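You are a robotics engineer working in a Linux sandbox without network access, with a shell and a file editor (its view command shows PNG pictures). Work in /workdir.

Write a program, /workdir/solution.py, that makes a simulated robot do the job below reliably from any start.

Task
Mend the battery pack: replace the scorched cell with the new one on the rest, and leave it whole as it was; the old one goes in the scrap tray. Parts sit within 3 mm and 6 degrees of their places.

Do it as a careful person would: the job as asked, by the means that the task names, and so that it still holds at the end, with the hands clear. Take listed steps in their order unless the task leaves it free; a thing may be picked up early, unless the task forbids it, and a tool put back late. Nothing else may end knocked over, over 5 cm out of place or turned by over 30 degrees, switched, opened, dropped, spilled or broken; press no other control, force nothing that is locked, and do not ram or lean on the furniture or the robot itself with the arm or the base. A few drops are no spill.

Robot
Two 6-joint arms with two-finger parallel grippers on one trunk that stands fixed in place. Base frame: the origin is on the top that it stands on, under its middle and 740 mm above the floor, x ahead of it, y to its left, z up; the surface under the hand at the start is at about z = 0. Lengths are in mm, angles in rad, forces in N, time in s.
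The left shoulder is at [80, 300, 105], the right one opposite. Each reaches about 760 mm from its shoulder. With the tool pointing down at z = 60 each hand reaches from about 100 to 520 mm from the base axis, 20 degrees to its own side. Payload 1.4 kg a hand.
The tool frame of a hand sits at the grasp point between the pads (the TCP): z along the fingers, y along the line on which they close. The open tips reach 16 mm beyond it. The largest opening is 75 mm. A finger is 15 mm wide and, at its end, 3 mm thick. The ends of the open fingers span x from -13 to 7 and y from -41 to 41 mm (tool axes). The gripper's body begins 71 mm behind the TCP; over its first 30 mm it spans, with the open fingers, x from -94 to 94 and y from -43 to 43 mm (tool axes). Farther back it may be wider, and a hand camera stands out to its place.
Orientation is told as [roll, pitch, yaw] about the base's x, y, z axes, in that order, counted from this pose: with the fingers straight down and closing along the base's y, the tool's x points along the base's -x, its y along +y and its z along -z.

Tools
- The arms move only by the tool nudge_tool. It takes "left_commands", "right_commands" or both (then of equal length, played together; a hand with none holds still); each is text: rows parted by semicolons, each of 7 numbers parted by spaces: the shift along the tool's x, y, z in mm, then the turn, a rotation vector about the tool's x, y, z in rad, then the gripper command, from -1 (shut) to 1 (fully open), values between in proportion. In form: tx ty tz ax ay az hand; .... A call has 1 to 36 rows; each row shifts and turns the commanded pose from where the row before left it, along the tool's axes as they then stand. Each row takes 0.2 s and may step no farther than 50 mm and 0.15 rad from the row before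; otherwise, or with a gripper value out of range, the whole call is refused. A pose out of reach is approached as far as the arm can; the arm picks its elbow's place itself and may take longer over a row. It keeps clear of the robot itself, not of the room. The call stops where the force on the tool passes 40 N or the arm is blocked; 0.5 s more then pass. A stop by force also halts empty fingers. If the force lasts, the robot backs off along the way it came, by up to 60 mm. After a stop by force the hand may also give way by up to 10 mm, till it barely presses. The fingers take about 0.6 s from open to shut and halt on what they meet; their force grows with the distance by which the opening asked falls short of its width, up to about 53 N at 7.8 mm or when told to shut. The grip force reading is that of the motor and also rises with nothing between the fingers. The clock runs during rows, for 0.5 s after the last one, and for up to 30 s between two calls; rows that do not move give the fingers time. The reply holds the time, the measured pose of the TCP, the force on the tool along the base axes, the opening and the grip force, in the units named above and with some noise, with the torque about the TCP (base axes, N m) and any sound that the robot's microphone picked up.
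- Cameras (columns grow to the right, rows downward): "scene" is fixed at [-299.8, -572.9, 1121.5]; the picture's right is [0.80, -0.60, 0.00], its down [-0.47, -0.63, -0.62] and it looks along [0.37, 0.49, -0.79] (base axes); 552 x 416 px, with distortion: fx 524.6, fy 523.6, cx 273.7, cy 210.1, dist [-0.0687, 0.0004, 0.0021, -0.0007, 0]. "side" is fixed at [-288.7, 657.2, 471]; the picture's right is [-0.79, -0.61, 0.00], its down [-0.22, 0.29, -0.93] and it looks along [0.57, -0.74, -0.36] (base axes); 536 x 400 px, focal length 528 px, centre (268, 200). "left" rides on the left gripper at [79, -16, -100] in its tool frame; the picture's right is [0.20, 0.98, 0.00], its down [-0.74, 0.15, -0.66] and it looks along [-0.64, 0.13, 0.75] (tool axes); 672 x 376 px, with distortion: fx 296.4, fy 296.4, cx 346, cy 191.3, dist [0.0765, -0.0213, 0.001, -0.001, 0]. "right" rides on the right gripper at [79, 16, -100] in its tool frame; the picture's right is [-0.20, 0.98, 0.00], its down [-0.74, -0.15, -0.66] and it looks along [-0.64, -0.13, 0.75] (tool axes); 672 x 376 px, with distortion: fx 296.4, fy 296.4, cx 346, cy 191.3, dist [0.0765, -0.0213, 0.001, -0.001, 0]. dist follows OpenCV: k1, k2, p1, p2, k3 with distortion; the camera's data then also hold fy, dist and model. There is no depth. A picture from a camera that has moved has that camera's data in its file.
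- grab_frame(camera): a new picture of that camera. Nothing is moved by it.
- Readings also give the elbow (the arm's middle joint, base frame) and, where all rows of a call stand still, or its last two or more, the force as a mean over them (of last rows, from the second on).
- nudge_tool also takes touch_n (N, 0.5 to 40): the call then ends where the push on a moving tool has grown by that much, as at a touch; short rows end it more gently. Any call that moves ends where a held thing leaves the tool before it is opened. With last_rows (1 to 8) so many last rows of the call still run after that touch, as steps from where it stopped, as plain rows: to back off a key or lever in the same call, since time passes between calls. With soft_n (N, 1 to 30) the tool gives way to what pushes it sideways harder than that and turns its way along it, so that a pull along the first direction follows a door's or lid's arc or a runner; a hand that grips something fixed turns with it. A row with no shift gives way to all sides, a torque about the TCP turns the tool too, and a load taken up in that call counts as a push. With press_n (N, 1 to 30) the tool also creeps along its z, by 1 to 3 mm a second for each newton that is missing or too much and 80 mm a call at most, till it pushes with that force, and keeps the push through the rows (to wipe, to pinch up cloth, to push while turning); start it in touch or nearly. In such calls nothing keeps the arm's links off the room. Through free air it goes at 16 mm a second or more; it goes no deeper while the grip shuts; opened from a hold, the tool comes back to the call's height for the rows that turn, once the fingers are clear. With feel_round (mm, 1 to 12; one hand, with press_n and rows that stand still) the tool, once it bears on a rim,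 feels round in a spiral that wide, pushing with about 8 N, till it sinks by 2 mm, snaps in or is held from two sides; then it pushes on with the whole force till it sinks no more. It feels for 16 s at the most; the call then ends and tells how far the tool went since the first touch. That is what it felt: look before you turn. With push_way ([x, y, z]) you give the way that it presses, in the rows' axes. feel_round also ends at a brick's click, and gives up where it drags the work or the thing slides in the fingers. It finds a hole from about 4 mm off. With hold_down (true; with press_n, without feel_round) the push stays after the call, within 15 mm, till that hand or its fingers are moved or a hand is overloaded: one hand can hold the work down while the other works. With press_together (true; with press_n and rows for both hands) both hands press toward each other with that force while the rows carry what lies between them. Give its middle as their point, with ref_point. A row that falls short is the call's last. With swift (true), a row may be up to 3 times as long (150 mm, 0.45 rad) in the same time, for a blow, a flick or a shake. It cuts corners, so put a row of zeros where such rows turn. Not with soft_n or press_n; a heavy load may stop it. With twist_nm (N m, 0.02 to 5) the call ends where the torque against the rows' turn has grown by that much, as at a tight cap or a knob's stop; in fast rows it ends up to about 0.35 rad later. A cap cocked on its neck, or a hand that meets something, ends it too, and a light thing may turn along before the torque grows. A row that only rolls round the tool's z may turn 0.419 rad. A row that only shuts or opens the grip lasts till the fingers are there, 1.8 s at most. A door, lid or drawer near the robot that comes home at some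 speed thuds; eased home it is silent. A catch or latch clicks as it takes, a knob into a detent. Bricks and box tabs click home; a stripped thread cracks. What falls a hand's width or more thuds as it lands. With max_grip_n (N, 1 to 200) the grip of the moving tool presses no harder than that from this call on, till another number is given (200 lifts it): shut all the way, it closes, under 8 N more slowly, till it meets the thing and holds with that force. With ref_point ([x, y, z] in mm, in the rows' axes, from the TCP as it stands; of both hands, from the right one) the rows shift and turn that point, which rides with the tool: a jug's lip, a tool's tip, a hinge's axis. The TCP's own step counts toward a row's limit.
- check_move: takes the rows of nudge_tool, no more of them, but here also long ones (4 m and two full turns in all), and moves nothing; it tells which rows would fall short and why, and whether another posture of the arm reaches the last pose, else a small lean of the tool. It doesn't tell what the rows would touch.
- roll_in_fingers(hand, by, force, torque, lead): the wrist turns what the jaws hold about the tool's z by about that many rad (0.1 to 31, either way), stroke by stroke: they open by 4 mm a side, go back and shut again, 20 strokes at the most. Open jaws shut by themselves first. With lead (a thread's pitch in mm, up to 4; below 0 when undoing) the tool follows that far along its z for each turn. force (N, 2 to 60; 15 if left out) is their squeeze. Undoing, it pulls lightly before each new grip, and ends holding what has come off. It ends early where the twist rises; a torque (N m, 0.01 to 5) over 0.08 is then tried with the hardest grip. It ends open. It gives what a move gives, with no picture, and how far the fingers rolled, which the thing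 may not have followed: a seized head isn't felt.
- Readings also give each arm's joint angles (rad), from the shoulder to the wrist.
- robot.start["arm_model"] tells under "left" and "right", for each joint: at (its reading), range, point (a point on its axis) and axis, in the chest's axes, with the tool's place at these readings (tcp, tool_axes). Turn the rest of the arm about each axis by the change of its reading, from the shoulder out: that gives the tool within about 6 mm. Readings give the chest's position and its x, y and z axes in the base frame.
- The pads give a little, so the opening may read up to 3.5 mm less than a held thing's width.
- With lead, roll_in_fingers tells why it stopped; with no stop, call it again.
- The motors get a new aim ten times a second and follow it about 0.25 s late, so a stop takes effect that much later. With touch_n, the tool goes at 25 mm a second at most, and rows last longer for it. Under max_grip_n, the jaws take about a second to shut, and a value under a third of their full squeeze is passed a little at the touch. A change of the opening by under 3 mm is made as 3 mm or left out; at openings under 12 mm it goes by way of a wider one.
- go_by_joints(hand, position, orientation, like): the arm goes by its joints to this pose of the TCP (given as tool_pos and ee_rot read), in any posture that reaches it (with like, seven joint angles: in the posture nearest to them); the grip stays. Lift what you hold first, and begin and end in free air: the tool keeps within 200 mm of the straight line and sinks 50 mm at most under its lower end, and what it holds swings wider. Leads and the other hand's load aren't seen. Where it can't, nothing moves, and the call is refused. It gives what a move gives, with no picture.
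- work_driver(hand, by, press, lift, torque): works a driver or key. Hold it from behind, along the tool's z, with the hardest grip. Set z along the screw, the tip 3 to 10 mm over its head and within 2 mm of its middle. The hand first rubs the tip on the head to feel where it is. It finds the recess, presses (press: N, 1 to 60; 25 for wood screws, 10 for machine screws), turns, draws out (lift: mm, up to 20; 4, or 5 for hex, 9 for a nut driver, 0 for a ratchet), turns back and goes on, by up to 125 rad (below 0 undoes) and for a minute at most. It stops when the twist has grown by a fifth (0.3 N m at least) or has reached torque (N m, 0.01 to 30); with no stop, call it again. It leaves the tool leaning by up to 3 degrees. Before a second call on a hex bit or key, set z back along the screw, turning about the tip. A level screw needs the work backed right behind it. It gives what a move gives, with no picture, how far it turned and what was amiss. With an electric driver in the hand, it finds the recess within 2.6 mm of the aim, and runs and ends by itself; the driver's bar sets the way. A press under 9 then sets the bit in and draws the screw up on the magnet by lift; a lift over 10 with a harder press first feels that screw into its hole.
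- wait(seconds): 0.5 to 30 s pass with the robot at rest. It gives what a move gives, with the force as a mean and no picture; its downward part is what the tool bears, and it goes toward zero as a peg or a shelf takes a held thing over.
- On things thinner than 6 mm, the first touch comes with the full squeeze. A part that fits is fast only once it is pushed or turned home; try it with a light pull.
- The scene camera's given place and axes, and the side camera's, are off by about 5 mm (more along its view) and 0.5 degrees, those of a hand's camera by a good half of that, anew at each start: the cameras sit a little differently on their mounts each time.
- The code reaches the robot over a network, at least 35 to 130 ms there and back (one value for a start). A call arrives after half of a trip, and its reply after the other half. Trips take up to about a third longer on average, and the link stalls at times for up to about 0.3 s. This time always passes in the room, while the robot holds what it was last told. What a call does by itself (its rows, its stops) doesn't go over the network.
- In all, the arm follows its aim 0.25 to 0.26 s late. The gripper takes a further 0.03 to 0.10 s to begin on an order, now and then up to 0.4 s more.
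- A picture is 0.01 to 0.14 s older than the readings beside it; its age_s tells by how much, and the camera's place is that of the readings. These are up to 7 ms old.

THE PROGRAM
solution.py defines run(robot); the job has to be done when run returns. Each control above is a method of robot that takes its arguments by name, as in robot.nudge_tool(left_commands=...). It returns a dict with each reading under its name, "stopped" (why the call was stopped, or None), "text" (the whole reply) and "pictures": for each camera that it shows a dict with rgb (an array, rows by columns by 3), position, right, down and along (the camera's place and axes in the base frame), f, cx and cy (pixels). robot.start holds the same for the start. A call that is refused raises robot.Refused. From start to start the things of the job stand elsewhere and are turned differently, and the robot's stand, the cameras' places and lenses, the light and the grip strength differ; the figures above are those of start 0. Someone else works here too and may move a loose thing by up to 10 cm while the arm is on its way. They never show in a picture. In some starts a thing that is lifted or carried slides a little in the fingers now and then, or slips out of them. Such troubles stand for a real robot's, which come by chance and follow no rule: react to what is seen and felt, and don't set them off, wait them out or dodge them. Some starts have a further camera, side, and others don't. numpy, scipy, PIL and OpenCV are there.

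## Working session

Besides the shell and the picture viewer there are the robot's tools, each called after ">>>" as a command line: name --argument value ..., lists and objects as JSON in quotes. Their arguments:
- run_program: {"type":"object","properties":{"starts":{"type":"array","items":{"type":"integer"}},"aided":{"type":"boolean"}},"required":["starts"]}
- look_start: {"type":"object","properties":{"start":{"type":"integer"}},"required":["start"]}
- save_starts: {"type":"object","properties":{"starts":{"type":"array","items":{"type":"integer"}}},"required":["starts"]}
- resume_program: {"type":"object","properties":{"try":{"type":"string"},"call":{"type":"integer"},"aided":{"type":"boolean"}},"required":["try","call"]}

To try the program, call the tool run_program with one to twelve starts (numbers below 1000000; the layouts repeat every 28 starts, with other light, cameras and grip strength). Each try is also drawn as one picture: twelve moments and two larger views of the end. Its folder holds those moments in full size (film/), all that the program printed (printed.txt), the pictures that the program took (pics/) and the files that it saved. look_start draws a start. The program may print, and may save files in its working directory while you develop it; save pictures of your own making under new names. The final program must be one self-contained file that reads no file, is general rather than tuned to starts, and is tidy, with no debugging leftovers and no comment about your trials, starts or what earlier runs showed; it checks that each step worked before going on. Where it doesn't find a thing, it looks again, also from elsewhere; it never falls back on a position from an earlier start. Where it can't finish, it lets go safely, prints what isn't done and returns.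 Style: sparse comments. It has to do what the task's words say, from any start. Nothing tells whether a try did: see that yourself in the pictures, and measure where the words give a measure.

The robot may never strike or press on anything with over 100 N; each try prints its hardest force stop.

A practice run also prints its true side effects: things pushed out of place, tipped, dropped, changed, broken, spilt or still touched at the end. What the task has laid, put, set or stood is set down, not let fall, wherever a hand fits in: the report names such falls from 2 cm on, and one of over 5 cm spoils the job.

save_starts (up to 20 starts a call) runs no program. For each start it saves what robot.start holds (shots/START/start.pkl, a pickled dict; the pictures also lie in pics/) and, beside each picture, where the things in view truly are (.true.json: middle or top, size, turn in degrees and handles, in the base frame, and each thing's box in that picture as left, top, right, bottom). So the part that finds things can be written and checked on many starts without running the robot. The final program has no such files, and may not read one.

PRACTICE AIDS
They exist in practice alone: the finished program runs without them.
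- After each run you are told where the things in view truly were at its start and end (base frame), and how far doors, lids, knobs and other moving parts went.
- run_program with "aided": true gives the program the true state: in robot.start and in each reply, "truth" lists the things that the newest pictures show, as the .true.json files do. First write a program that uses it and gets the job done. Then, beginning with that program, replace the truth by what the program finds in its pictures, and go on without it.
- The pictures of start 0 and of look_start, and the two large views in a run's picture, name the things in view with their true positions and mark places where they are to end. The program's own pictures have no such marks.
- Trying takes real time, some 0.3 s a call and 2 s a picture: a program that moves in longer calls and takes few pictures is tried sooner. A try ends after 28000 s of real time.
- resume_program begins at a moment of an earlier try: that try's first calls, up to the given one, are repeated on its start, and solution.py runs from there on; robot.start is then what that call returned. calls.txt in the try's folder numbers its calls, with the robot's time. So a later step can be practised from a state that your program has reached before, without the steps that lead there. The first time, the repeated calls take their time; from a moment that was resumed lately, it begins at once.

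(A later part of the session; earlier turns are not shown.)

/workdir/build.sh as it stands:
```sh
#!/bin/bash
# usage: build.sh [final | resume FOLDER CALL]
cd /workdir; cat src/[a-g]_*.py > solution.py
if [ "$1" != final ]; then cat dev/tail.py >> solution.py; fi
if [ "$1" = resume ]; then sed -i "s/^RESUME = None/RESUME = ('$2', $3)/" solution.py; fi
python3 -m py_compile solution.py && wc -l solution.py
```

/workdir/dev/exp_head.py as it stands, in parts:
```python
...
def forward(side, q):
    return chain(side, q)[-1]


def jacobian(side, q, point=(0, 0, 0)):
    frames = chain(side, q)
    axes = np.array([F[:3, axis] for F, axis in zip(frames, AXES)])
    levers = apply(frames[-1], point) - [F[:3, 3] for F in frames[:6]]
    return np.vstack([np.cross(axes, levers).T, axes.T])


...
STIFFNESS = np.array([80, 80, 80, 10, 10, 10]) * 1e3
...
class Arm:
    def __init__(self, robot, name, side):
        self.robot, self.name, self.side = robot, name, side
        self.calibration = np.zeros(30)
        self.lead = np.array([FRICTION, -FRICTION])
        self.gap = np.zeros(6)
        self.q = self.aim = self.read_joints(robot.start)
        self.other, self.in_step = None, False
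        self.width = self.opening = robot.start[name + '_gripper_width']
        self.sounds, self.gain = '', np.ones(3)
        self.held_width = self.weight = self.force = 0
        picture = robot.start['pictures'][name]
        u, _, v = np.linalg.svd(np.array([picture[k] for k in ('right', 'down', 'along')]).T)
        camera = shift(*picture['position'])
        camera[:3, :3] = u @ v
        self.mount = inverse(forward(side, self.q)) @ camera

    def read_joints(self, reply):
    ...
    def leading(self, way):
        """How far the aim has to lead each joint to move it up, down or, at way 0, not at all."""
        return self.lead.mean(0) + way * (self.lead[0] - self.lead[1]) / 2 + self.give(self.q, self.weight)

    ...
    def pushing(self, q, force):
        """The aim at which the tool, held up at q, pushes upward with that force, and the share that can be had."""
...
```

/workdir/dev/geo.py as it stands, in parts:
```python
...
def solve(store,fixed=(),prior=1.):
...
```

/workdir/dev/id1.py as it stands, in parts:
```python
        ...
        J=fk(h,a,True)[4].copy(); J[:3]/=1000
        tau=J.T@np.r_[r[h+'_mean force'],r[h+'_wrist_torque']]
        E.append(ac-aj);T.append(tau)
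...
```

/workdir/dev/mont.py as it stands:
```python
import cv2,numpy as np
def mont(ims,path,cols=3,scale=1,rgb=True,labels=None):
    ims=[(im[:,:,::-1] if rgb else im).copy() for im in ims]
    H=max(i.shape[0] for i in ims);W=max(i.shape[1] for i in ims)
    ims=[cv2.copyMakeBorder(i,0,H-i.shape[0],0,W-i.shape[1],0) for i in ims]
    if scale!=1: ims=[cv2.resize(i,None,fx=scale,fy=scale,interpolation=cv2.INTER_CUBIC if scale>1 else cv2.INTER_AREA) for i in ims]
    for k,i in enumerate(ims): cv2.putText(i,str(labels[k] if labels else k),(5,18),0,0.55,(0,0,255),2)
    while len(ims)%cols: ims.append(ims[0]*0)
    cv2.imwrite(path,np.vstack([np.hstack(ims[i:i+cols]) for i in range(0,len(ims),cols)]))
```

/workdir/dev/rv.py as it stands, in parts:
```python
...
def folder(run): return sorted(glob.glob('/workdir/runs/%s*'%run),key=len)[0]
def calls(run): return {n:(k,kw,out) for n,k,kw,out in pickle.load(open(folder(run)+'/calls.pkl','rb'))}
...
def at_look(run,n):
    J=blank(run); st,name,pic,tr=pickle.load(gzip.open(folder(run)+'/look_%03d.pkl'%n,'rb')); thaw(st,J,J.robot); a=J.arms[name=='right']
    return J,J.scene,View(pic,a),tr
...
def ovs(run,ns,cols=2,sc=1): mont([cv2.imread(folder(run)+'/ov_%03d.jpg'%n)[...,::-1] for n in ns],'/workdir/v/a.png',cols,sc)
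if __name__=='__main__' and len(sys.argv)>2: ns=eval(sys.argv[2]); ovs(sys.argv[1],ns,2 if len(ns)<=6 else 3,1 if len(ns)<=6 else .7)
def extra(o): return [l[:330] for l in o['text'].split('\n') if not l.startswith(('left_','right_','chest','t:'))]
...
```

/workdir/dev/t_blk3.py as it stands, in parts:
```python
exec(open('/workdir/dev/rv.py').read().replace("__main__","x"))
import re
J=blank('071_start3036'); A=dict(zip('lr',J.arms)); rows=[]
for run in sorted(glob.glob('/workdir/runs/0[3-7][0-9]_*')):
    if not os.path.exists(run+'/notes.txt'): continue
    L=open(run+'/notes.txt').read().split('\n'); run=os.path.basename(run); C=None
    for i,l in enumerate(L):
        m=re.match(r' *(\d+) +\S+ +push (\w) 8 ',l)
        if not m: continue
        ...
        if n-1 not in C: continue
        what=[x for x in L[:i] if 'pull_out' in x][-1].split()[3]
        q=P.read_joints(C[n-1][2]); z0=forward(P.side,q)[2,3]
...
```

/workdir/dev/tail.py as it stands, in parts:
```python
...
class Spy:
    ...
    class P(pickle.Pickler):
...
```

```bash
cd /workdir && cat > dev/t_blk4.py <<'E'
exec(open('/workdir/dev/rv.py').read().replace("__main__","x"))
import re
for run in ('071_start3036','053_start3016','067_start6027'):
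    L=open(folder(run)+'/notes.txt').read().split('\n'); C=calls(run)
    for i,l in enumerate(L):
        m=re.match(r' *(\d+) +\S+ +push (\w) 8 ',l)
        if not m: continue
        n=int(m[1]); what=[x for x in L[:i] if 'pull_out' in x][-1].split()[3]
        lk=int([x for x in L[:i] if ' look ' in x][-1].split()[0]); J,S,v,tr=at_look(run,lk); P=J.arms[m[2]=='r']
        q=P.q=P.read_joints(C[n-1][2]); print(run,what,n,q.round(2),'F0',C[n-1][2][P.name+'_force'])
        for k,f in enumerate(np.linspace(0,35,10)[2:]):
            if not any(x.split()[0]==str(n+k) and ' push ' in x for x in L if x): break
            o=C[n+k][2]; q1=P.read_joints(o); aim=P.pushing(q,f)[0]
            W=-np.linalg.solve(jacobian(P.side,q1).T,STIFFNESS*(aim-q1-P.leading(0)))
            print('  %2.0f dz %4.1f'%(f,(forward(P.side,q1)-forward(P.side,q))[2,3]),'pred',W[:3].round(0),(W[3:]/1e3).round(2),'read',o[P.name+'_force'],o[P.name+'_wrist_torque'],o[P.name+'_gripper_width'],[x[:140] for x in extra(o) if 'allow' not in x and 'stops so' not in x and 'chest' not in x])
E
python3 dev/t_blk4.py
```

```text
071_start3036 clip 55 [ 0.99 -0.09  0.74  0.58  0.07 -0.16] F0 [0.1, 1.3, -0.5]
   8 dz  0.7 pred [  1.  -0. -11.] [0.02 0.19 0.05] read [-2.2, 0.1, -7.0] [-0.01, -0.09, -0.01] 39.9 []
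  12 dz  1.2 pred [  1.   0. -14.] [-0.14  0.15  0.05] read [-1.0, -1.4, -10.6] [-0.01, -0.04, 0.04] 39.9 []
  16 dz  1.5 pred [  1.   1. -18.] [-0.19  0.13  0.04] read [-0.2, 0.0, -12.8] [-0.05, -0.05, 0.09] 39.9 []
  19 dz  1.8 pred [  2.   1. -21.] [-0.25  0.26  0.07] read [-0.2, -0.9, -17.0] [-0.07, -0.03, 0.02] 39.9 []
  23 dz 44.5 pred [ 2.  0. -4.] [-0.05  0.25  0.12] read [-0.3, -0.4, -1.7] [-0.1, 0.04, 0.05] 40.0 ['heard: pop']
071_start3036 clip 87 [-0.24  0.27  0.66  0.72 -0.67 -1.37] F0 [1.2, 2.1, 2.4]
   8 dz  2.1 pred [  0.   1. -10.] [-0.39  0.11  0.03] read [-0.7, -0.9, -6.6] [0.18, -0.08, -0.04] 40.0 []
  12 dz  3.0 pred [ -1.   0. -14.] [-0.29 -0.09  0.23] read [-0.4, -0.3, -11.6] [0.14, -0.08, -0.06] 40.0 []
  16 dz  3.7 pred [ -1.   0. -17.] [-0.27 -0.19  0.31] read [-1.9, 0.7, -15.2] [0.12, -0.08, 0.0] 40.0 []
  19 dz 55.9 pred [ 2.  1. -6.] [-0.76  0.39 -0.37] read [-0.6, 0.3, -1.4] [0.03, -0.07, -0.01] 40.0 ['heard: pop']
071_start3036 scorched 137 [ 1.03  0.16  0.47  0.59  0.07 -0.13] F0 [-0.5, -3.3, 1.3]
   8 dz  1.6 pred [  1.  -0. -10.] [-0.04  0.12  0.02] read [-1.0, -1.8, -8.5] [-0.01, -0.05, 0.04] 16.6 []
  12 dz  2.3 pred [  1.  -1. -13.] [0.16 0.15 0.04] read [-1.2, -2.1, -9.7] [0.03, -0.16, -0.02] 16.6 []
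  16 dz  2.7 pred [  2.  -1. -17.] [0.08 0.17 0.04] read [-2.3, -3.6, -10.9] [-0.01, -0.13, -0.02] 16.6 []
  19 dz  4.8 pred [  1.  -1. -20.] [0.12 0.02 0.03] read [-1.6, -2.4, -12.3] [0.0, -0.07, 0.01] 16.6 []
  23 dz 44.5 pred [ 2.  1. -6.] [-0.64  0.38  0.07] read [0.7, 0.5, -2.3] [-0.17, 0.0, -0.04] 16.6 []
053_start3016 clip 55 [ 0.69  0.76 -0.26  1.26  0.38  1.1 ] F0 [3.7, 2.6, -0.4]
   8 dz  1.1 pred [ -1.  -1. -10.] [ 0.3  -0.08 -0.21] read [1.9, 0.0, -6.4] [-0.02, 0.02, 0.03] 39.9 []
  12 dz 27.5 pred [-3. -3. -7.] [ 0.69 -0.3  -0.6 ] read [-1.0, -1.1, -2.2] [-0.01, -0.16, -0.02] 39.9 ['heard: pop']
053_start3016 clip 83 [-1.35 -0.16  0.79  0.8   0.13 -0.96] F0 [-3.5, 0.5, 5.6]
   8 dz  0.9 pred [  1.  -1. -11.] [ 0.28  0.27 -0.02] read [-0.1, 1.3, -8.9] [-0.03, -0.09, 0.04] 39.9 []
  12 dz  4.2 pred [  1.  -1. -11.] [ 0.42  0.2  -0.  ] read [-0.6, 2.2, -1.7] [-0.23, 0.01, 0.1] 39.9 ['heard: pop']
  16 dz 11.3 pred [ 1.  3. -8.] [-0.19  0.06  0.04] read [-0.3, 3.5, -4.0] [-0.05, -0.05, 0.03] 39.9 []
  19 dz 14.0 pred [ 1.  2. -9.] [0.05 0.04 0.02] read [0.4, 3.9, -3.9] [-0.02, -0.01, 0.08] 39.9 []
  23 dz 19.7 pred [ 2. -0. -7.] [0.84 0.07 0.03] read [0.8, 3.4, -0.9] [0.11, -0.1, 0.11] 41.1 []
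  27 dz 22.7 pred [ 2.  3. -9.] [0.23 0.01 0.03] read [-0.3, 4.5, -3.5] [0.15, -0.13, 0.05] 40.8 []
  31 dz 44.6 pred [ 4. -4. -2.] [ 1.22  0.62 -0.3 ] read [0.2, -1.3, -1.1] [0.12, -0.03, -0.03] 40.5 []
053_start3016 scorched 136 [-1.28 -0.17  0.8   0.6   0.32 -0.86] F0 [-1.8, 0.2, 5.1]
   8 dz  1.4 pred [  0.  -2. -10.] [ 0.45 -0.03  0.12] read [-0.3, 0.3, -7.9] [-0.02, 0.01, 0.04] 16.5 []
  12 dz  1.9 pred [  1.  -2. -14.] [0.5  0.17 0.07] read [-0.6, 1.7, -10.2] [-0.08, -0.04, 0.05] 16.5 []
  16 dz  3.4 pred [  0.  -1. -17.] [ 0.33 -0.02  0.05] read [-0.8, 1.6, -11.1] [-0.06, -0.01, 0.02] 16.5 []
  19 dz  4.8 pred [  0.  -0. -20.] [ 0.09 -0.13  0.  ] read [-0.8, 1.6, -13.5] [-0.11, 0.07, 0.03] 16.5 ['left hand out of reach, approached as far as the arm can: row 2 (row 2: the arm would meet the other arm; short by 5.0 mm and 0.017 rad)']
  23 dz  4.9 pred [  0.  -0. -23.] [ 0.1  -0.14  0.  ] read [-0.8, 2.1, -12.9] [-0.05, 0.05, 0.05] 16.5 ['left hand out of reach, approached as far as the arm can: row 1 (row 1: the arm would meet the other arm; short by 9.0 mm and 0.035 rad)']
  27 dz  5.0 pred [  0.  -0. -27.] [ 0.09 -0.14 -0.  ] read [-0.7, 1.7, -12.1] [-0.07, 0.06, 0.03] 16.5 ['left hand out of reach, approached as far as the arm can: row 1 (row 1: the arm would meet the other arm; short by 16.0 mm and 0.052 rad)']
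  31 dz  5.1 pred [  0.  -1. -31.] [ 0.15 -0.13  0.01] read [-0.6, 2.4, -12.4] [-0.04, 0.08, 0.04] 16.5 ['left hand out of reach, approached as far as the arm can: row 1 (row 1: the arm would meet the other arm; short by 23.0 mm and 0.087 rad)']
  35 dz  5.2 pred [  0.  -0. -33.] [ 0.12 -0.16  0.  ] read [-1.3, 1.7, -12.8] [-0.07, 0.05, 0.04] 16.5 ['left hand out of reach, approached as far as the arm can: row 1 (row 1: the arm would meet the other arm; short by 27.0 mm and 0.087 rad)']
053_start3016 scorched 169 [-1.28 -0.17  0.8   0.59  0.32 -0.86] F0 [-2.4, -0.8, 5.7]
   8 dz  1.3 pred [ -0.  -2. -10.] [ 0.44 -0.08  0.11] read [0.3, 0.0, -7.2] [0.0, 0.1, 0.06] 16.8 []
  12 dz  1.8 pred [  1.  -2. -14.] [0.51 0.11 0.1 ] read [-0.2, 0.8, -10.2] [-0.05, 0.04, 0.03] 16.8 []
  16 dz  2.3 pred [  1.  -3. -17.] [0.63 0.07 0.12] read [-0.8, 2.1, -11.8] [-0.08, 0.02, 0.05] 16.8 []
  19 dz 41.5 pred [ 1.  0. -3.] [ 0.07  0.42 -0.23] read [0.3, -1.7, -0.6] [0.2, 0.13, -0.06] 16.8 []
067_start6027 clip 56 [-0.06 -0.04  0.93  0.68 -0.59 -1.73] F0 [-0.1, 2.6, 3.4]
   8 dz  1.5 pred [  1.   1. -11.] [-0.47  0.24 -0.23] read [-0.7, 1.0, -8.1] [0.02, 0.04, -0.06] 40.0 []
  12 dz  1.9 pred [  1.   0. -15.] [-0.41  0.29 -0.27] read [-1.8, 1.5, -12.1] [-0.03, 0.0, -0.03] 40.0 []
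  16 dz 28.2 pred [ -2.   2. -10.] [-0.87  0.    0.06] read [-0.6, 1.4, -2.4] [0.05, 0.03, 0.06] 40.0 ['heard: pop']
067_start6027 clip 84 [ 0.83  0.2   0.44  0.76  0.22 -0.72] F0 [0.2, -1.2, 5.4]
   8 dz  1.1 pred [ -0.  -1. -10.] [ 0.16 -0.03 -0.01] read [-0.1, -0.9, -6.5] [0.13, 0.07, -0.02] 40.0 []
  12 dz  1.6 pred [ -0.  -1. -14.] [ 0.25 -0.09 -0.02] read [-0.1, -2.3, -11.6] [0.08, 0.05, 0.06] 40.0 []
  16 dz  1.7 pred [ -0.  -1. -18.] [ 0.25 -0.05 -0.01] read [0.1, -1.3, -15.2] [0.07, 0.05, -0.02] 40.0 []
  19 dz  2.0 pred [  0.  -1. -21.] [ 0.27  0.01 -0.01] read [-0.5, -1.0, -18.7] [0.0, 0.01, 0.08] 40.0 []
  23 dz 38.5 pred [ 1.  1. -6.] [-0.1  0.4  0.1] read [-0.7, 0.3, -2.0] [-0.07, 0.07, 0.04] 40.0 ['heard: pop']
067_start6027 scorched 132 [-0.55 -0.06  0.81  0.45 -0.61  0.82] F0 [0.0, 2.7, 6.5]
   8 dz  1.3 pred [  1.   1. -11.] [-0.28  0.17 -0.08] read [-0.1, 0.6, -7.3] [0.07, -0.02, 0.02] 16.6 []
  12 dz  1.9 pred [ -0.   0. -14.] [-0.23  0.04 -0.  ] read [0.0, 1.7, -9.3] [0.11, 0.01, 0.01] 16.6 []
  16 dz  3.4 pred [ -1.   0. -17.] [-0.29 -0.15  0.11] read [-1.8, 2.8, -11.7] [0.1, -0.05, -0.04] 16.6 []
  19 dz  5.4 pred [ -3.   1. -20.] [-0.46 -0.51  0.34] read [-1.1, 4.0, -11.9] [0.14, 0.0, -0.1] 16.6 []
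  23 dz  9.4 pred [ -2.   2. -20.] [-0.04 -0.12  0.05] read [-1.8, 7.0, -10.9] [0.21, -0.03, -0.06] 16.6 []
```

```bash
cd /workdir && ls && ls dev src && wc -l src/* && ./build.sh final && awk 'length>120' solution.py | wc -l && wc solution.py
```

```text
__pycache__
build.sh
dev
pics
runs
shots
solution.py
src
start0
truth.txt
v
dev:
acc.py
cal.py
check.py
cm.py
cm2.py
data.py
e1.py
e10.py
e11.py
e12.py
e13.py
e14.py
e15.py
e2.py
e3.py
e4.py
e5.py
e6.py
e7.py
e8.py
e9.py
ed.py
ev.py
evc.py
exp.py
exp_head.py
exp_lag.py
f1.py
f2.py
f3.py
fin.py
g1.py
g2.py
g3.py
geo.py
h1.py
h2.py
h3.py
h4.py
h5.py
h6.py
h7.py
h8.py
hd.py
id1.py
id2.py
id3.py
ins.py
k1.py
kin.py
lay.py
lib0.py
lid.py
map.py
maps.pkl
mont.py
moves.py
n.sh
off.py
p1.py
p2.py
p3.py
p4.py
pics.py
plot.py
pm.py
presses.py
pulls.py
q1.py
q10.py
q11.py
q12.py
q13.py
q14.py
q2.py
q3.py
q4.py
q5.py
q6.py
q7.py
q8.py
q9.py
r21.py
reach.py
reg_cell.py
rv.py
s.sh
self.py
self2.py
self3.py
solution_032.py
solution_final1.py
solution_final2.py
solution_final3.py
solution_final4.py
solution_final5.py
solution_final6.py
sph.py
src_bak1
src_bak10
src_bak11
src_bak2
src_bak3
src_bak4
src_bak5
src_bak6
src_bak7
src_bak8
src_bak9
sun.py
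sun0.pkl
sun1.pkl
sun_r.py
sv.py
t1.pkl
t1.py
t2.pkl
t2.py
t3.py
t4.py
t_blk.py
t_blk2.py
t_blk3.py
t_blk4.py
t_ins.py
t_seated.py
t_seated2.py
tail.py
truth.py
vis0.py
walls.py

src:
a_base.py
b_arm.py
c_view.py
d_parts.py
e_scene.py
f_plan.py
g_task.py
   123 src/a_base.py
   239 src/b_arm.py
   120 src/c_view.py
   110 src/d_parts.py
   426 src/e_scene.py
   350 src/f_plan.py
   636 src/g_task.py
  2004 total
2004 solution.py
0
  2004  12347 100463 solution.py
```

```bash
cd /workdir && cat src/b_arm.py
```

```text
# ---------------------------------------------------------------- moving a soft arm

STIFFNESS = np.array([80, 80, 80, 10, 10, 10]) * 1e3
FRICTION = np.array([7, 22, 19, 18, 20, 13]) * 1e-3
BACKLASH = np.array([2.7, 0.5, 0.0, 1.0, 2.0, 2.0]) * 1e-3
# An arm's calibration: joint offsets, posture-bound joint errors, backlash, base pose, camera mount.
OFFSETS, DRIFT, SLACK, BASE, MOUNT = (slice(i, i + 6) for i in range(0, 30, 6))
CALIBRATION_SPREAD = np.r_[[0.02] * 3, [0.06] * 3, np.array([1.2, 1.5, 1.5, 4, 3, 2]) * 1e-3, [8e-4] * 6,
                           [5] * 3, [0.012] * 3, [2, 2, 3], [0.006] * 3]
FINGER = np.array([(-3, 1.5, 9, 7), (-5, 3, -5, 11), (-8, 6, -22, 15), (-12, 10, -45, 21), (-38, 6, -50, 17),
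                   (-15, 12, -65, 24), (-66, 8, -68, 19)])
PALM = np.array([(-20, 18, -85, 30), (-20, -18, -85, 30), (-62, 16, -89, 30), (-62, -16, -89, 30),
                 (-42, 0, -125, 36), (-40, 0, -157, 36), (79, -16, -112, 26), (30, -8, -115, 15),
                 (-83, 0, -76, 14)] + [(x, y, -76, 14) for x in (-83, -46, -8) for y in (-31, 31)])
LIMBS = np.array([(5, 0, 50, 48), (-5, 0, 22, 52), (195, 0, 60, 38), (145, 0, 60, 38), (95, 0, 60, 38),
                  (45, 0, 50, 42), (0, 0, 0, 48), (0, 0, 195, 42), (0, 0, 130, 42), (0, 0, 65, 42)])
SPHERE_FRAMES = [6] * (2 * len(FINGER) + len(PALM)) + [4, 3, 2, 2, 2, 2, 2, 1, 1, 1]
# The robot counts an arm as blocked that lags much farther behind its aim than this.
LONGEST_LAG, WIDEST_LAG = 104, np.repeat([0.172, 0.33], 3)
JOINT_SETS = [list(s) for n in range(1, 7) for s in itertools.combinations(range(6), n)]


def read_pose(reply, name):
    roll, pitch, yaw = reply[name + '_ee_rot']
    return shift(*reply[name + '_tool_pos']) @ turn(Z, yaw) @ turn(Y, pitch) @ turn(X, roll) @ DOWN


class Arm:
    def __init__(self, robot, name, side):
        self.robot, self.name, self.side = robot, name, side
        self.calibration = np.zeros(30)
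        self.lead = np.array([FRICTION, -FRICTION])
        self.gap = np.zeros(6)
        self.q = self.aim = self.read_joints(robot.start)
        self.other, self.in_step = None, False
        self.width = self.opening = robot.start[name + '_gripper_width']
        self.sounds, self.gain = '', np.ones(3)
        self.held_width = self.weight = self.force = 0
        picture = robot.start['pictures'][name]
        u, _, v = np.linalg.svd(np.array([picture[k] for k in ('right', 'down', 'along')]).T)
        camera = shift(*picture['position'])
        camera[:3, :3] = u @ v
        self.mount = inverse(forward(side, self.q)) @ camera

    def read_joints(self, reply):
        r, s = reply[self.name + '_joint angles'], self.side
        q = np.array([-s * r[0], r[1], r[3] - np.pi / 2, r[4], s * (r[5] - np.pi / 2), -s * r[6]])
        T = forward(s, q)
        weights = np.repeat([1 / 0.15, 1 / 0.001], 3)
        error = (offset(T, read_pose(reply, self.name)).reshape(2, 3) @ T[:3, :3].T).ravel() * weights
        J = jacobian(s, q) * weights[:, None]
        return q + np.linalg.solve(J.T @ J + np.eye(6) / 0.0006 ** 2, J.T @ error)

    def refresh(self, reply):
        q = self.read_joints(reply)
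        self.gap = np.clip(self.gap + (q - self.q) / BACKLASH.max(), -1, 1)
        self.q, self.width = q, reply[self.name + '_gripper_width']
        self.sounds += str(reply.get('heard') or '')

    def bias(self, gap=None, change=0):
        c = self.calibration + change
        return c[OFFSETS] + c[DRIFT] - (BACKLASH + c[SLACK]) * (self.gap if gap is None else gap)

    def pose(self, q=None, gap=None, change=0):
        """Where the tool truly is at the joint readings q."""
        base = twist((self.calibration + change)[BASE])
        return base @ forward(self.side, (self.q if q is None else q) + self.bias(gap, change))

    def spheres(self, q=None, width=None):
        """Centres and radii that cover the arm: where it truly is, and where the robot takes it to be."""
        q = self.q if q is None else q
        frames = np.array([twist(self.calibration[BASE]) @ chain(self.side, q + self.bias()), chain(self.side, q)])
        finger = FINGER + [0, (self.width if width is None else width) / 2, 0, 0]
        balls = np.vstack([finger, finger * [1, -1, 1, 1], PALM * [1, self.side, 1, 1], LIMBS])
        spheres = (frames[:, SPHERE_FRAMES] @ (balls * [1, 1, 1, 0] + [0, 0, 0, 1])[..., None])[..., 0]
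        spheres[..., 3] = balls[:, 3]
        return spheres

    def joints(self, T):
        """The joint readings that put the tool at T, or None."""
        q = backward(self.side, inverse(twist(self.calibration[BASE])) @ T)
        return None if q is None or joint_room(q - self.bias()) < 0 else q - self.bias()

    def send(self, aims, still=1):
        """Commands joint aims as rows, and keeps account of the commanded pose that they add up to."""
        stops = [self.aim]
        for aim in np.clip(np.reshape(aims, (-1, 6)), LOWER, UPPER):
            step = offset(forward(self.side, stops[-1]), forward(self.side, aim))
            stops += list(np.linspace(stops[-1], aim, int(max(norm(step[:3]) / 42, norm(step[3:]) / 0.13)) + 2)[1:])
        stops += stops[-1:] * still
        for i in range(0, len(stops) - 1, 36):
            self.command(stops[i:i + 37])

    def command(self, stops):
        poses, grip = [forward(self.side, q) for q in stops], np.clip(self.opening / 37.5 - 1, -1, 1)
        rows = [offset(a, b) for a, b in zip(poses, poses[1:])]
        text = '; '.join(' '.join('%.5f' % v for v in (*row, grip)) for row in rows)
        try:
            reply = self.robot.nudge_tool(**{self.name + '_commands': text})
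        except self.robot.Refused:
            self.in_step = False
            raise Setback('the %s arm refused a move' % self.name) from None
        self.refresh(reply)
        self.other.refresh(reply)
        self.aim, lost = stops[-1], self.emptied()
        for arm in self, self.other:
            if reply['stopped'] or lost:
                arm.in_step = False
            if reply['stopped']:
                arm.aim, arm.force = arm.q, 0
        if lost and not reply['stopped']:
            self.aim, self.force = self.q + self.leading(0), 0
        if lost or reply['stopped']:
            raise Setback('the %s hand %s' % (self.name, 'lost its load' if lost else 'was held up'))
        if short := re.search(r'out of reach.*?row (\d+).*?short by ([\d.]+) mm', reply['text']):
            row = min(int(short[1]), len(rows))
            missing = min(1, float(short[2]) / (norm(rows[row - 1][:3]) + 0.1))
            self.aim, self.in_step = stops[row] + (stops[row - 1] - stops[row]) * missing, False
            raise Shortfall('the %s arm came too near the rest of the robot' % self.name)

    def reset_aim(self):
        """Makes the robot's commanded pose known again; needs free air."""
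        T = forward(self.side, np.clip(self.q, LOWER, UPPER))
        angles = Rotation.from_matrix((T @ DOWN)[:3, :3]).as_euler('xyz')
        try:
            self.refresh(self.robot.go_by_joints(hand=self.name, position=T[:3, 3].tolist(),
                                                 orientation=angles.tolist()))
            self.aim, self.in_step = backward(self.side, T), True
        except self.robot.Refused:
            pass

    def grip(self, opening):
        self.opening, self.held_width, self.weight = opening, 0, 0
        self.send([], still=4)
        self.held_width = self.width if opening == 0 else 0

    def emptied(self):
        return self.width < self.held_width - 5

    def let_go(self):
        """Opens the fingers, but not so far that they wedge themselves between walls."""
        width = self.width
        self.grip(min(width + 14, 75))
        if self.width < self.opening - 2:
            self.grip((width + self.width) / 2 + 0.7)

    def leading(self, way):
        """How far the aim has to lead each joint to move it up, down or, at way 0, not at all."""
        return self.lead.mean(0) + way * (self.lead[0] - self.lead[1]) / 2 + self.give(self.q, self.weight)

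    def give(self, q, force):
        return jacobian(self.side, q)[2] * force / STIFFNESS

    def learn_lead(self, way, extra=0):
        seen = np.clip((self.aim - self.q - self.give(self.q, self.weight) + extra) * way, 0, 2.5 * FRICTION) * way
        for j in np.flatnonzero(way * self.in_step):
            self.lead[int(way[j] < 0), j] += 0.35 * (seen[j] - self.lead[int(way[j] < 0), j])

    def follow(self, path, pace=30, free=True):
        """Runs through joint waypoints at about `pace` mm a row."""
        path = np.array([self.q] + list(path))
        poses = [forward(self.side, q) for q in path]
        steps = np.array([offset(a, b) for a, b in zip(poses, poses[1:])])
        along = np.r_[0, np.cumsum(np.maximum(norm(steps[:, :3]), 280 * norm(steps[:, 3:])) + 1e-6)]
        count = np.arange(int(along[-1] / pace) + 3) + 1
        speed = np.minimum(1, np.minimum(count / 2.5, count[::-1] / 4))
        marks = np.cumsum(speed) / speed.sum() * along[-1]
        stops = np.array([np.interp(marks, along, joint) for joint in path.T]).T
        rates = np.diff(stops, axis=0, prepend=[self.q])
        ways = np.clip(rates / (0.08 * abs(rates).max(1, keepdims=True) + 1e-4), -1, 1)
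        self.force = 0
        self.send(stops + self.leading(ways))
        way = np.trunc(ways[-1])
        self.gap = np.where(way != 0, way, self.gap)
        if free and along[-1] > 10:
            self.learn_lead(way)

    def line(self, goal, pace=20, free=True):
        start = self.pose()
        step = offset(start, goal)
        path = [self.joints(start @ twist(step * t)) for t in np.linspace(0, 1, int(norm(step[:3]) / 8) + 2)[1:]]
        if any(q is None for q in path):
            raise Setback('a pose is out of reach')
        self.follow(path, pace, free)

    def settle(self, goal, tolerance, points=((0, 0, 0),), tries=5):
        """Trims single joints till the given tool points are in place; the others rest on their friction."""
        def error():
            T = self.pose()
            spin = T[:3, :3] @ offset(T, goal)[3:]
            return (apply(goal, points) - apply(T, points)) * [1, 1, 0.4], spin * 25

        for _ in range(tries):
            gaps, spin = error()
            if max(norm(gaps).max(), norm(spin)) < tolerance:
                return True
            blocks = [jacobian(self.side, self.q + self.bias(), p) for p in points]
            J = np.vstack([b[:3] * [[1], [1], [0.4]] for b in blocks] + [blocks[0][3:] * 25])
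            wanted = np.r_[gaps.ravel(), spin]
            options = []
            for chosen in JOINT_SETS:
                step = np.zeros(6)
                step[chosen] = np.linalg.lstsq(J[:, chosen], wanted, rcond=None)[0]
                noise = np.sum((J[:, chosen] * 0.0007) ** 2) + np.sum((J * step * 0.12) ** 2)
                options.append((np.sum((wanted - J @ step) ** 2) + noise, step))
            step = min(options, key=lambda option: option[0])[1]
            way, before = np.sign(step), self.q
            step += abs(way) * (way - self.gap) * (BACKLASH + self.calibration[SLACK])
            self.send([self.q + step + self.leading(way) - way * 0.001])
            self.learn_lead(way, way * 0.002 * (way * (self.q - before) < 0.0007))
        gaps, spin = error()
        return max(norm(gaps).max(), norm(spin)) < tolerance

    def dip(self, depth, rows=3):
        """Goes down by the shoulder alone, which is more repeatable than a move of all joints."""
        way = np.eye(6)[1]
        step = way * depth / -jacobian(self.side, self.q)[2, 1]
        self.send([self.q + self.leading(way) + step * t for t in np.linspace(0, 1, rows + 1)])

    def pushing(self, q, force):
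        """The aim at which the tool, held up at q, pushes upward with that force, and the share that can be had."""
        give = self.give(q, force)
        lead = self.leading(0) + give + 0.5 * FRICTION * np.clip(give / 0.02, -1, 1)
        lag = norm(apply(forward(self.side, q + lead) - forward(self.side, q), [0, 0, -60]))
        room = np.minimum(np.where(lead > 0, UPPER - q, q - LOWER).clip(0) + 0.03, WIDEST_LAG)
        share = 1 / max(1, lag / LONGEST_LAG, (abs(lead) / room).max())
        return q + share * lead, share

    def push(self, force, q=None, rows=3):
        """Pushes as hard as asked, or else as hard as the robot allows."""
        aim, self.force = self.pushing(self.q if q is None else q, force)[0], force
        with contextlib.suppress(Shortfall):
            self.send(np.linspace(self.aim, aim, rows + 1)[1:])

    def ease_off(self):
        if self.force:
            self.send(np.linspace(self.aim, self.q + self.leading(0), 4)[1:])
            self.force = 0
```

```bash
cd /workdir && cat src/f_plan.py
```

```text
# ---------------------------------------------------------------- planning

HOME = np.array([-0.1, -0.45, -0.55, 1.45, 0, 0])
FOLDED = np.array([0, -0.5, 0.2, 1.3, 0, 0])
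# The trunk, the shoulders and their feet: x, y, radius and height.
COLUMNS = np.array([(0, 0, 50, 2000), (60, 300, 55, 150), (60, -300, 55, 150), (60, 255, 50, 95), (60, -255, 50, 95)])
RANDOM = np.random.default_rng(0)
TALL, CLUTTER, HOVER = 275, 28, 45
UNFIT, RELAY = 100, 12
FIRM, HARDEST = 27, 35


def mirrored(arm, q):
    return q * np.array([arm.side, 1, 1, 1, arm.side, arm.side])


def tool_at(lean=0.0, spin=0.0, depth=0.0):
    """The tool's pose when its fingertips reach about `depth` below the origin."""
    return shift(z=5 * abs(np.sin(lean))) @ turn(Y, lean) @ turn(Z, spin) @ DOWN @ shift(2, 0, depth - 16)


def tilt(T):
    return np.arccos(np.clip(-T[2, 2], -1, 1))


def backed(T, height):
    """The tool drawn back along its fingers till it is about that much higher."""
    return T @ shift(z=-height / max(-T[2, 2], 0.6))


def cheapest(options):
    return min(options, key=lambda option: option[0], default=(np.inf,))


def apart(first, second):
    """The smallest gap between two arms' spheres; the first may be a stack of postures."""
    gaps = norm(first[..., None, :3] - second[:, None, :, :3]) - first[..., None, 3] - second[:, None, :, 3]
    return gaps.min((-1, -2, -3)) - 5


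def from_columns(spheres):
    beside = norm(spheres[..., None, :2] - COLUMNS[:, :2]) - COLUMNS[:, 2]
    return (np.maximum(beside, spheres[..., 2:3] - COLUMNS[:, 3]) - spheres[..., 3:]).min()


def crowding(gaps):
    gaps = np.asarray(gaps)
    return np.exp(-gaps.clip(0) / 12) + (gaps < 0) * (UNFIT - gaps)


class Space:
    """Rates an arm's postures by how clear they are of the robot, of tall things and of the parts."""

    def __init__(self, scene, arm, width, touched=None, alone=False, without=None):
        self.scene, self.arm, self.width = scene, arm, width
        self.other = None if alone else arm.other.spheres()
        solids = [(part, solid) for part in scene.known() for solid in part.solids
                  if without not in (part, scene.root(part)) and not scene.carrier(part)]
        self.frames = np.array([inverse(scene.pose(p) @ shift(*s.middle)) for p, s in solids]).reshape(-1, 4, 4)
        self.halves = np.array([solid.half for _, solid in solids]).reshape(-1, 1, 3)
        self.touched = [touched is not None and touched in (part, part.parent) for part, _ in solids]

    def cost(self, q, working=False):
        """In work the fingers may be at the table and at the touched thing; else all stays above the clutter."""
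        if q is None or joint_room(q) < 0:
            return 10 * UNFIT
        whole, load = self.arm.spheres(q, self.width), self.scene.load(self.arm)
        if load and not working:
            points = apply(self.arm.pose(q) @ load.local, np.vstack([solid.points[::5] for solid in load.solids]))
            whole = np.hstack([whole[:, :-3], [np.c_[points, 0 * points[:, 0]]] * 2, whole[:, -3:]])
        centres, heights, radii = whole[0, :-3, :3], whole[0, :-3, 2], whole[0, :-3, 3]
        local = centres @ self.frames[:, :3, :3].transpose(0, 2, 1) + self.frames[:, None, :3, 3]
        to_parts = norm((abs(local) - self.halves).clip(0)) - radii
        to_floor = heights - radii - (0 if working else CLUTTER)
        if working:
            to_parts[self.touched, :len(FINGER) * 2] += 30
            to_floor[[0, 1, len(FINGER), len(FINGER) + 1]] += 30
        # Tall things mostly lean back toward a wall, so coming over their foot is only discouraged.
        level, to_wall = on_map(self.scene.from_tall, centres), on_map(self.scene.from_wall, centres)
        above = np.minimum(heights - TALL, level + 200)
        upright, sloped = (np.maximum(gap, above) - radii for gap in (level, 0.94 * level + 0.3 * heights))
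        gaps = [to_parts.min(initial=UNFIT), to_floor.min(), from_columns(whole[:, :-3]), sloped.min(),
                150 * joint_room(q)]
        if self.other is not None:
            gaps.append(apart(whole, self.other))
        at_wall = np.interp(np.r_[to_wall - radii, upright[to_wall < 150] + 20].min(), (0, 16, 30), (12, 5, 0))
        return crowding(gaps).sum() + np.logaddexp(0, -upright.min() / 15) + at_wall

    def work(self, T, force=0, exits=(backed, raised)):
        """The cost of reaching T, pushing upward there with that force, and leaving by the exits."""
        q = self.arm.joints(T)
        cost = self.cost(q, True) + 2 * tilt(T) ** 2
        for arm, failed in self.scene.failed:
            cost += 3 * (arm is self.arm) * np.exp(-norm(offset(failed, T) / np.repeat([60, 0.25], 3)))
        if force and cost < UNFIT:
            allowed = np.clip(force, -HARDEST, HARDEST)
            aim, share = self.arm.pushing(q, allowed)
            gap = from_columns(self.arm.spheres(aim, self.width)[1, :-3])
            cost += min((force - share * allowed) ** 2 / 14, 20) + np.logaddexp(0, -gap / 4)
        for leave in exits:
            if cost < UNFIT / 2:
                cost += 0.5 * self.cost(self.arm.joints(leave(T, HOVER)))
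        return cost if cost < UNFIT / 2 else np.inf

    def swept(self, T, recoil=0):
        """The room that the arm takes at T, on its way there, and when a pull of that force comes free."""
        postures = [self.arm.joints(pose) for pose in (T, backed(T, HOVER))]
        if recoil:
            postures += [self.arm.pushing(postures[0], recoil)[0], self.arm.joints(raised(T, HOVER))]
        return np.hstack([self.arm.spheres(q, self.width) for q in postures])

    def leg(self, start, end, arch):
        """Joint waypoints that keep the tool's height even, but for an arch."""
        first, last = self.arm.pose(start)[:3, 3], self.arm.pose(end)[:3, 3]
        length = max(norm(last - first), 150 * abs(end - start).max())
        path = []
        for t in np.linspace(0, 1, int(length / 25) + 2)[1:-1]:
            q = start + (end - start) * t
            T = self.arm.pose(q)
            height = first[2] + (last[2] - first[2]) * t + min(arch, length / 5) * np.sin(np.pi * t) ** 0.5
            level = self.arm.joints(raised(T, height - T[2, 3]))
            path.append(q if level is None else level)
        return path + [end]

    def path(self, goal):
        """The direct way if it is clear, else one from two trees that grow out of both ends till they meet."""
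        start = np.clip(self.arm.q, LOWER, UPPER)
        ends, limit = [(q, self.cost(q)) for q in (start, goal)], 1.2
        if ends[1][1] > max(UNFIT, ends[0][1]):
            raise Setback('there is no room for the %s arm' % self.arm.name)

        def clear(q):
            return self.cost(q) < max([limit] + [cost + 0.4 for end, cost in ends if abs(q - end).max() < 0.35])

        def run(a, b, arch=0):
            return list(itertools.takewhile(clear, self.leg(a, b, arch)))

        def direct(a, b):
            legs = (run(a, b, arch) for arch in (15 if self.scene.load(self.arm) else 40, 0))
            return next((leg for leg in legs if leg and leg[-1] is b), None)

        route, trees = direct(start, goal), ([[start]], [[goal]])
        if route:
            return route
        for limit in np.r_[np.geomspace(1.2, 3, 400), np.arange(3, min(max(ends[0][1], ends[1][1]), 20) + 2, 0.1)]:
            target = np.array([start, goal, FOLDED]).T @ RANDOM.dirichlet([0.4, 0.4, 0.15])
            target = np.clip(target + RANDOM.normal(0, RANDOM.uniform(0.05, 0.4), 6), LOWER, UPPER)
            met = []
            for tree in trees:
                branch = min(tree, key=lambda branch: norm(branch[-1] - target))
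                leg = run(branch[-1], target)
                tree += [branch + leg[:n + 1] for n in range(len(leg))]
                met += [tree[-1]] if leg and leg[-1] is target else []
            if len(met) == 2:
                stops, route = met[0] + met[1][-2::-1], [start]
                while len(stops) > 1:
                    legs = ((n, direct(stops[0], stops[n])) for n in range(len(stops) - 1, 1, -2))
                    n, leg = next((found for found in legs if found[1]), (1, stops[1:2]))
                    stops, route = stops[n:], route + leg
                return route[1:]
        raise Setback('the %s arm has no clear way' % self.arm.name)


def room_for(scene, part):
    """The map of distances to anything but bare table and the part itself."""
    own = scene.family(part)
    others = [other for other in scene.known() if other not in own]
    bare = scene.bare & largest(scene.ever_bare)
    return np.minimum(distance_to(~bare & (scene.distances(own) > 15)) + 15, scene.distances(others))


def free_spots(scene, part, near, stiffness=0.7):
    """Poses at which the part can lie on bare table, clear of things and of the robot, those near a pose first."""
    room = room_for(scene, part)
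    half = abs(part.hull).max(0)
    grid = MAP[MAP[:, 0, 0] > 90][::4, ::4].reshape(-1, 3)
    options, costs = [], norm(grid - near[:3, 3]) / 150
    if part is not scene.shell:
        costs += (200 - norm(grid[:, None, :2] - COLUMNS[:, :2]).min(1)).clip(0) / 40
    for angle in np.arange(-np.pi, np.pi, np.pi / 8):
        T = part.resting(turn(Z, heading(near @ part.handle) + angle) @ inverse(part.handle))
        axis = apply(T, np.linspace(-half, half, 11) * [1, 0, 0])
        gaps = on_map(room, grid[:, None] + axis).min(1) - half[1]
        totals = costs + stiffness * abs(angle) + (60 - gaps).clip(0) / 12
        options += [(cost, shift(*spot) @ T) for cost, spot in zip(totals[gaps > 25], grid[gaps > 25])]
    return sorted(options, key=lambda option: option[0])


def varied(part, spots, gap, count):
    """The first spots that differ from each other by the gap."""
    chosen, ends = [], np.full((1, 2, 3), np.inf)
    for cost, spot in spots[:4000]:
        placed = apply(spot, part.ends())
        if len(chosen) < count and norm(ends - placed).max(1).min() > gap:
            chosen.append((cost, spot))
            ends = np.vstack([ends, [placed]])
    return chosen


def grasps(part):
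    """Tool poses in the part's frame, each with the pose that the part then has in the hand."""
    free = part.round and part.parent is None
    for lean, spin in itertools.product(np.linspace(-0.7, 0.7, 11), (0, np.pi)):
        level = part.handle @ tool_at(lean, spin, part.depth)
        for roll in (0, -0.3, 0.3) if free else (0,):
            yield turn(X, roll) @ level, inverse(level)
        if free:
            yield turn(Z, np.pi / 2) @ level, inverse(turn(Z, np.pi / 2) @ level)


def far_grasps(cell):
    """Grasps off the middle and more from the side, which reach a little farther."""
    for lean, spin, x in itertools.product(np.linspace(-0.7, 0.7, 11), (0, np.pi), (-14, 0, 14)):
        level = shift(x) @ tool_at(lean, spin, cell.depth - 1)
        for roll in np.linspace(-0.48, 0.48, 7):
            yield turn(X, roll) @ level, inverse(level)


def opening_for(part, grasp):
    narrow = part.round and (part.parent or abs(grasp[2, 1]) > 0.1)
    return min(part.width(grasp) + (13 if narrow else 22), 75)


def plan_place(scene, arm, part, local, base, seats):
    """The best of the seats in `base` for a part that lies so in the hand."""
    space = Space(scene, arm, part.width(inverse(local)) + 10, scene.shell, alone=True, without=part)
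    if base is scene.shell and (abs(local[1, 1]) < 0.95 or local[2, 2] > -0.7):
        seats = ()
    force = -FIRM if base is scene.shell and part is not scene.lid else 0
    return cheapest((cost + space.work(scene.pose(base) @ seat @ inverse(local), force), seat) for cost, seat in seats)


def plan_pick(scene, part, pose, onward, choices=grasps):
    """The best arm and grasp for the part at that pose, counting the cost of going on with it."""
    # Something unseen may lie against a cell: where its sides could not be had, its ends are tried in turn.
    tries = [abs(pose[:3, 0] @ T[:3, 1]) < 0.7 for _, T in scene.failed if norm((T - pose)[:3, 3]) < 40]
    options, by_ends = [], -2 * RELAY if part.round and 2 * sum(tries) > len(tries) else 3
    for arm in scene.arms:
        space = Space(scene, arm, 0, scene.shell, alone=True, without=part)
        for grasp, local in choices(part):
            space.width = opening_for(part, grasp)
            cost = space.work(pose @ grasp) + 4 * abs(grasp[2, 1]) + by_ends * abs(local[1, 0])
            if cost < UNFIT:
                options.append((cost + onward(arm, local), arm, grasp, local))
    return cheapest(options)


def grips_along(part, places):
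    """Holds on a seated part, each as the part, the tool's pose in its frame and the opening on the way."""
    return [(part, shift(x) @ grasp, opening_for(part, grasp)) for x in places for grasp, _ in grasps(part)]


def presses_on(part, places):
    """Holds with the shut fingertips level across the top of a seated part."""
    top = part.hull[:, 2].max()
    return [(part, shift(x, 0, top) @ turn(Z, spin) @ turn(X, roll) @ tool_at(), 0) for x in places
            for roll in np.linspace(-0.5, 0.5, 7) for spin in (-1.9, -1.57, -1.2, 1.2, 1.57, 1.9)]


def holds_near(scene, seat):
    """Ways to hold the pack down against a pull at the seat, each with the push that it takes for each newton."""
    if scene.lid.parent is scene.shell:
        places = np.sign(seat) * np.arange(0, 66, 13)
        holds = grips_along(scene.lid, places) + presses_on(scene.lid, places)
    else:
        holds = [hold for cell in scene.cells
                 for hold in grips_along(cell, (-13, 0, 13)) + presses_on(cell, range(-20, 21, 10))]
    for part, hold, opening in holds:
        place = apply(part.local @ hold, [0, 0, 12])[0]
        leverage = (148 + np.sign(seat - place) * seat) / (148 + np.sign(seat - place) * place)
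        if leverage < 2 and (part.local @ hold)[0, 2] * np.sign(seat - place) > -0.1:
            yield leverage, (part, hold, opening)


def plan_pull(scene, part, onward=lambda arm, local: 0):
    """The arm and grasp that pull a part out of the pack, and how the other hand holds the pack down."""
    options, force = [], FIRM + 5 * scene.tight
    for puller in scene.arms:
        space, pulls, swept = Space(scene, puller, 0, scene.shell, alone=True), [], []
        for grasp, local in grasps(part):
            space.width = opening_for(part, grasp)
            cost = space.work(scene.pose(part) @ grasp, force)
            if cost < UNFIT:
                pulls.append((cost + onward(puller, local), puller, grasp, local))
                swept.append(space.swept(scene.pose(part) @ grasp, 0.85 * force))
        space, swept = Space(scene, puller.other, 0, scene.shell, alone=True), np.array(swept)
        for leverage, hold in holds_near(scene, part.local[0, 3]) if pulls else ():
            held, tool, space.width = hold
            cost = space.work(scene.pose(held) @ tool, 5 - force * leverage, [backed])
            if cost + min(pull[0] for pull in pulls) < min(cheapest(options)[0], UNFIT):
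                cost += leverage - 1 + (space.width == 0) * (2 if held.round else 0.5)
                near = crowding(apart(swept, space.swept(scene.pose(held) @ tool)))
                options = [cheapest(options + [(cost + pull[0] + 2 * n, *pull[1:], hold)
                                               for pull, n in zip(pulls, near)])]
    return cheapest(options)


def plan_bench(scene):
    """Poses of the pack at which both hands can work on it, with their costs; the first is where it lies."""
    pack, room, options = scene.shell, room_for(scene, scene.shell), []
    weights = np.array([0.15 + (clip.parent is pack) for clip in scene.clips])
    weights /= weights.sum()

    def awkward(spot):
        reach = norm(apply(spot, pack.ends() / 4)[:, None, :2] - COLUMNS[1:, :2]).max()
        return max(reach - 430, 0) / 30 + max(190 - spot[0, 3], 0) / 30

    spots = [(cost + awkward(spot), spot) for cost, spot in free_spots(scene, pack, shift(270) @ turn(Z, np.pi / 2), 1)
             if spot[1, 0] > 0.01]
    for _, spot in [(0, pack.local)] + varied(pack, sorted(spots, key=lambda spot: spot[0]), 40, 70):
        cramped, pulls = (67 - on_map(room, apply(spot, np.linspace(*pack.ends(), 11))).min()).clip(0) / 25, []
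        for clip in scene.clips:
            promising = cramped + weights.min() * sum(pulls) < cheapest(options)[0] + 2
            with scene.supposing(pack, None, spot), scene.supposing(clip, pack, clip.seat):
                pulls.append(plan_pull(scene, clip)[0] if promising else np.inf)
        options += [(cramped + weights @ pulls, spot), (cramped + weights @ pulls[::-1], spot @ turn(Z, np.pi))]
        if len(options) > 14 and cheapest(options)[0] < 3 + len(options) / 12:
            break
    least = min(cheapest(options)[0], UNFIT)
    return [(cost - least, spot) for cost, spot in options]


def plan_aside(scene, arm, tool):
    """A tool pose over and beside the given one on the pack, from which the camera sees past the held lid."""
    space, options = Space(scene, arm, arm.width, alone=True), []
    for y in -45, 45, -25, 25:
        aside = shift(0, y, 35) @ tool
        T = scene.pose(scene.shell) @ aside
        hidden = (aside @ arm.mount)[1, 3] * np.sign(y) / 15 + (45 - abs(y)) / 5
        options.append((space.work(T, exits=()) + space.cost(arm.joints(T)) + hidden, aside))
    return cheapest(options)[1]


def plan_view(scene, point, avoid, sides=()):
    """The best arm and posture for a look at a point: not from the places to avoid, maybe from a side of the pack."""
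    options = []
    for arm in scene.arms:
        space = Space(scene, arm, 0, alone=True)
        for spin, lean, distance in itertools.product(np.arange(12) * np.pi / 6, (-0.3, 0, 0.3, 0.6), (100, 170)):
            T = shift(*point) @ turn(Z, spin) @ tool_at(lean) @ shift(30, 0, -distance)
            eye, q = (T @ arm.mount)[:3, 3], arm.joints(T)
            cost = space.cost(q) + abs(lean) + distance / 200 + sum(3 * np.exp(-norm(eye - e) / 80) for e in avoid)
            if sides:
                slant = scene.pose(scene.shell)[:3, 1] @ (eye - point) / norm(eye - point)
                cost += 6 * max(0.55 - max(side * slant for side in sides), 0)
            if cost < UNFIT and not scene.load(arm):
                options.append((cost + 0.2 * norm(q - arm.q), arm, q))
    return cheapest(options)
```

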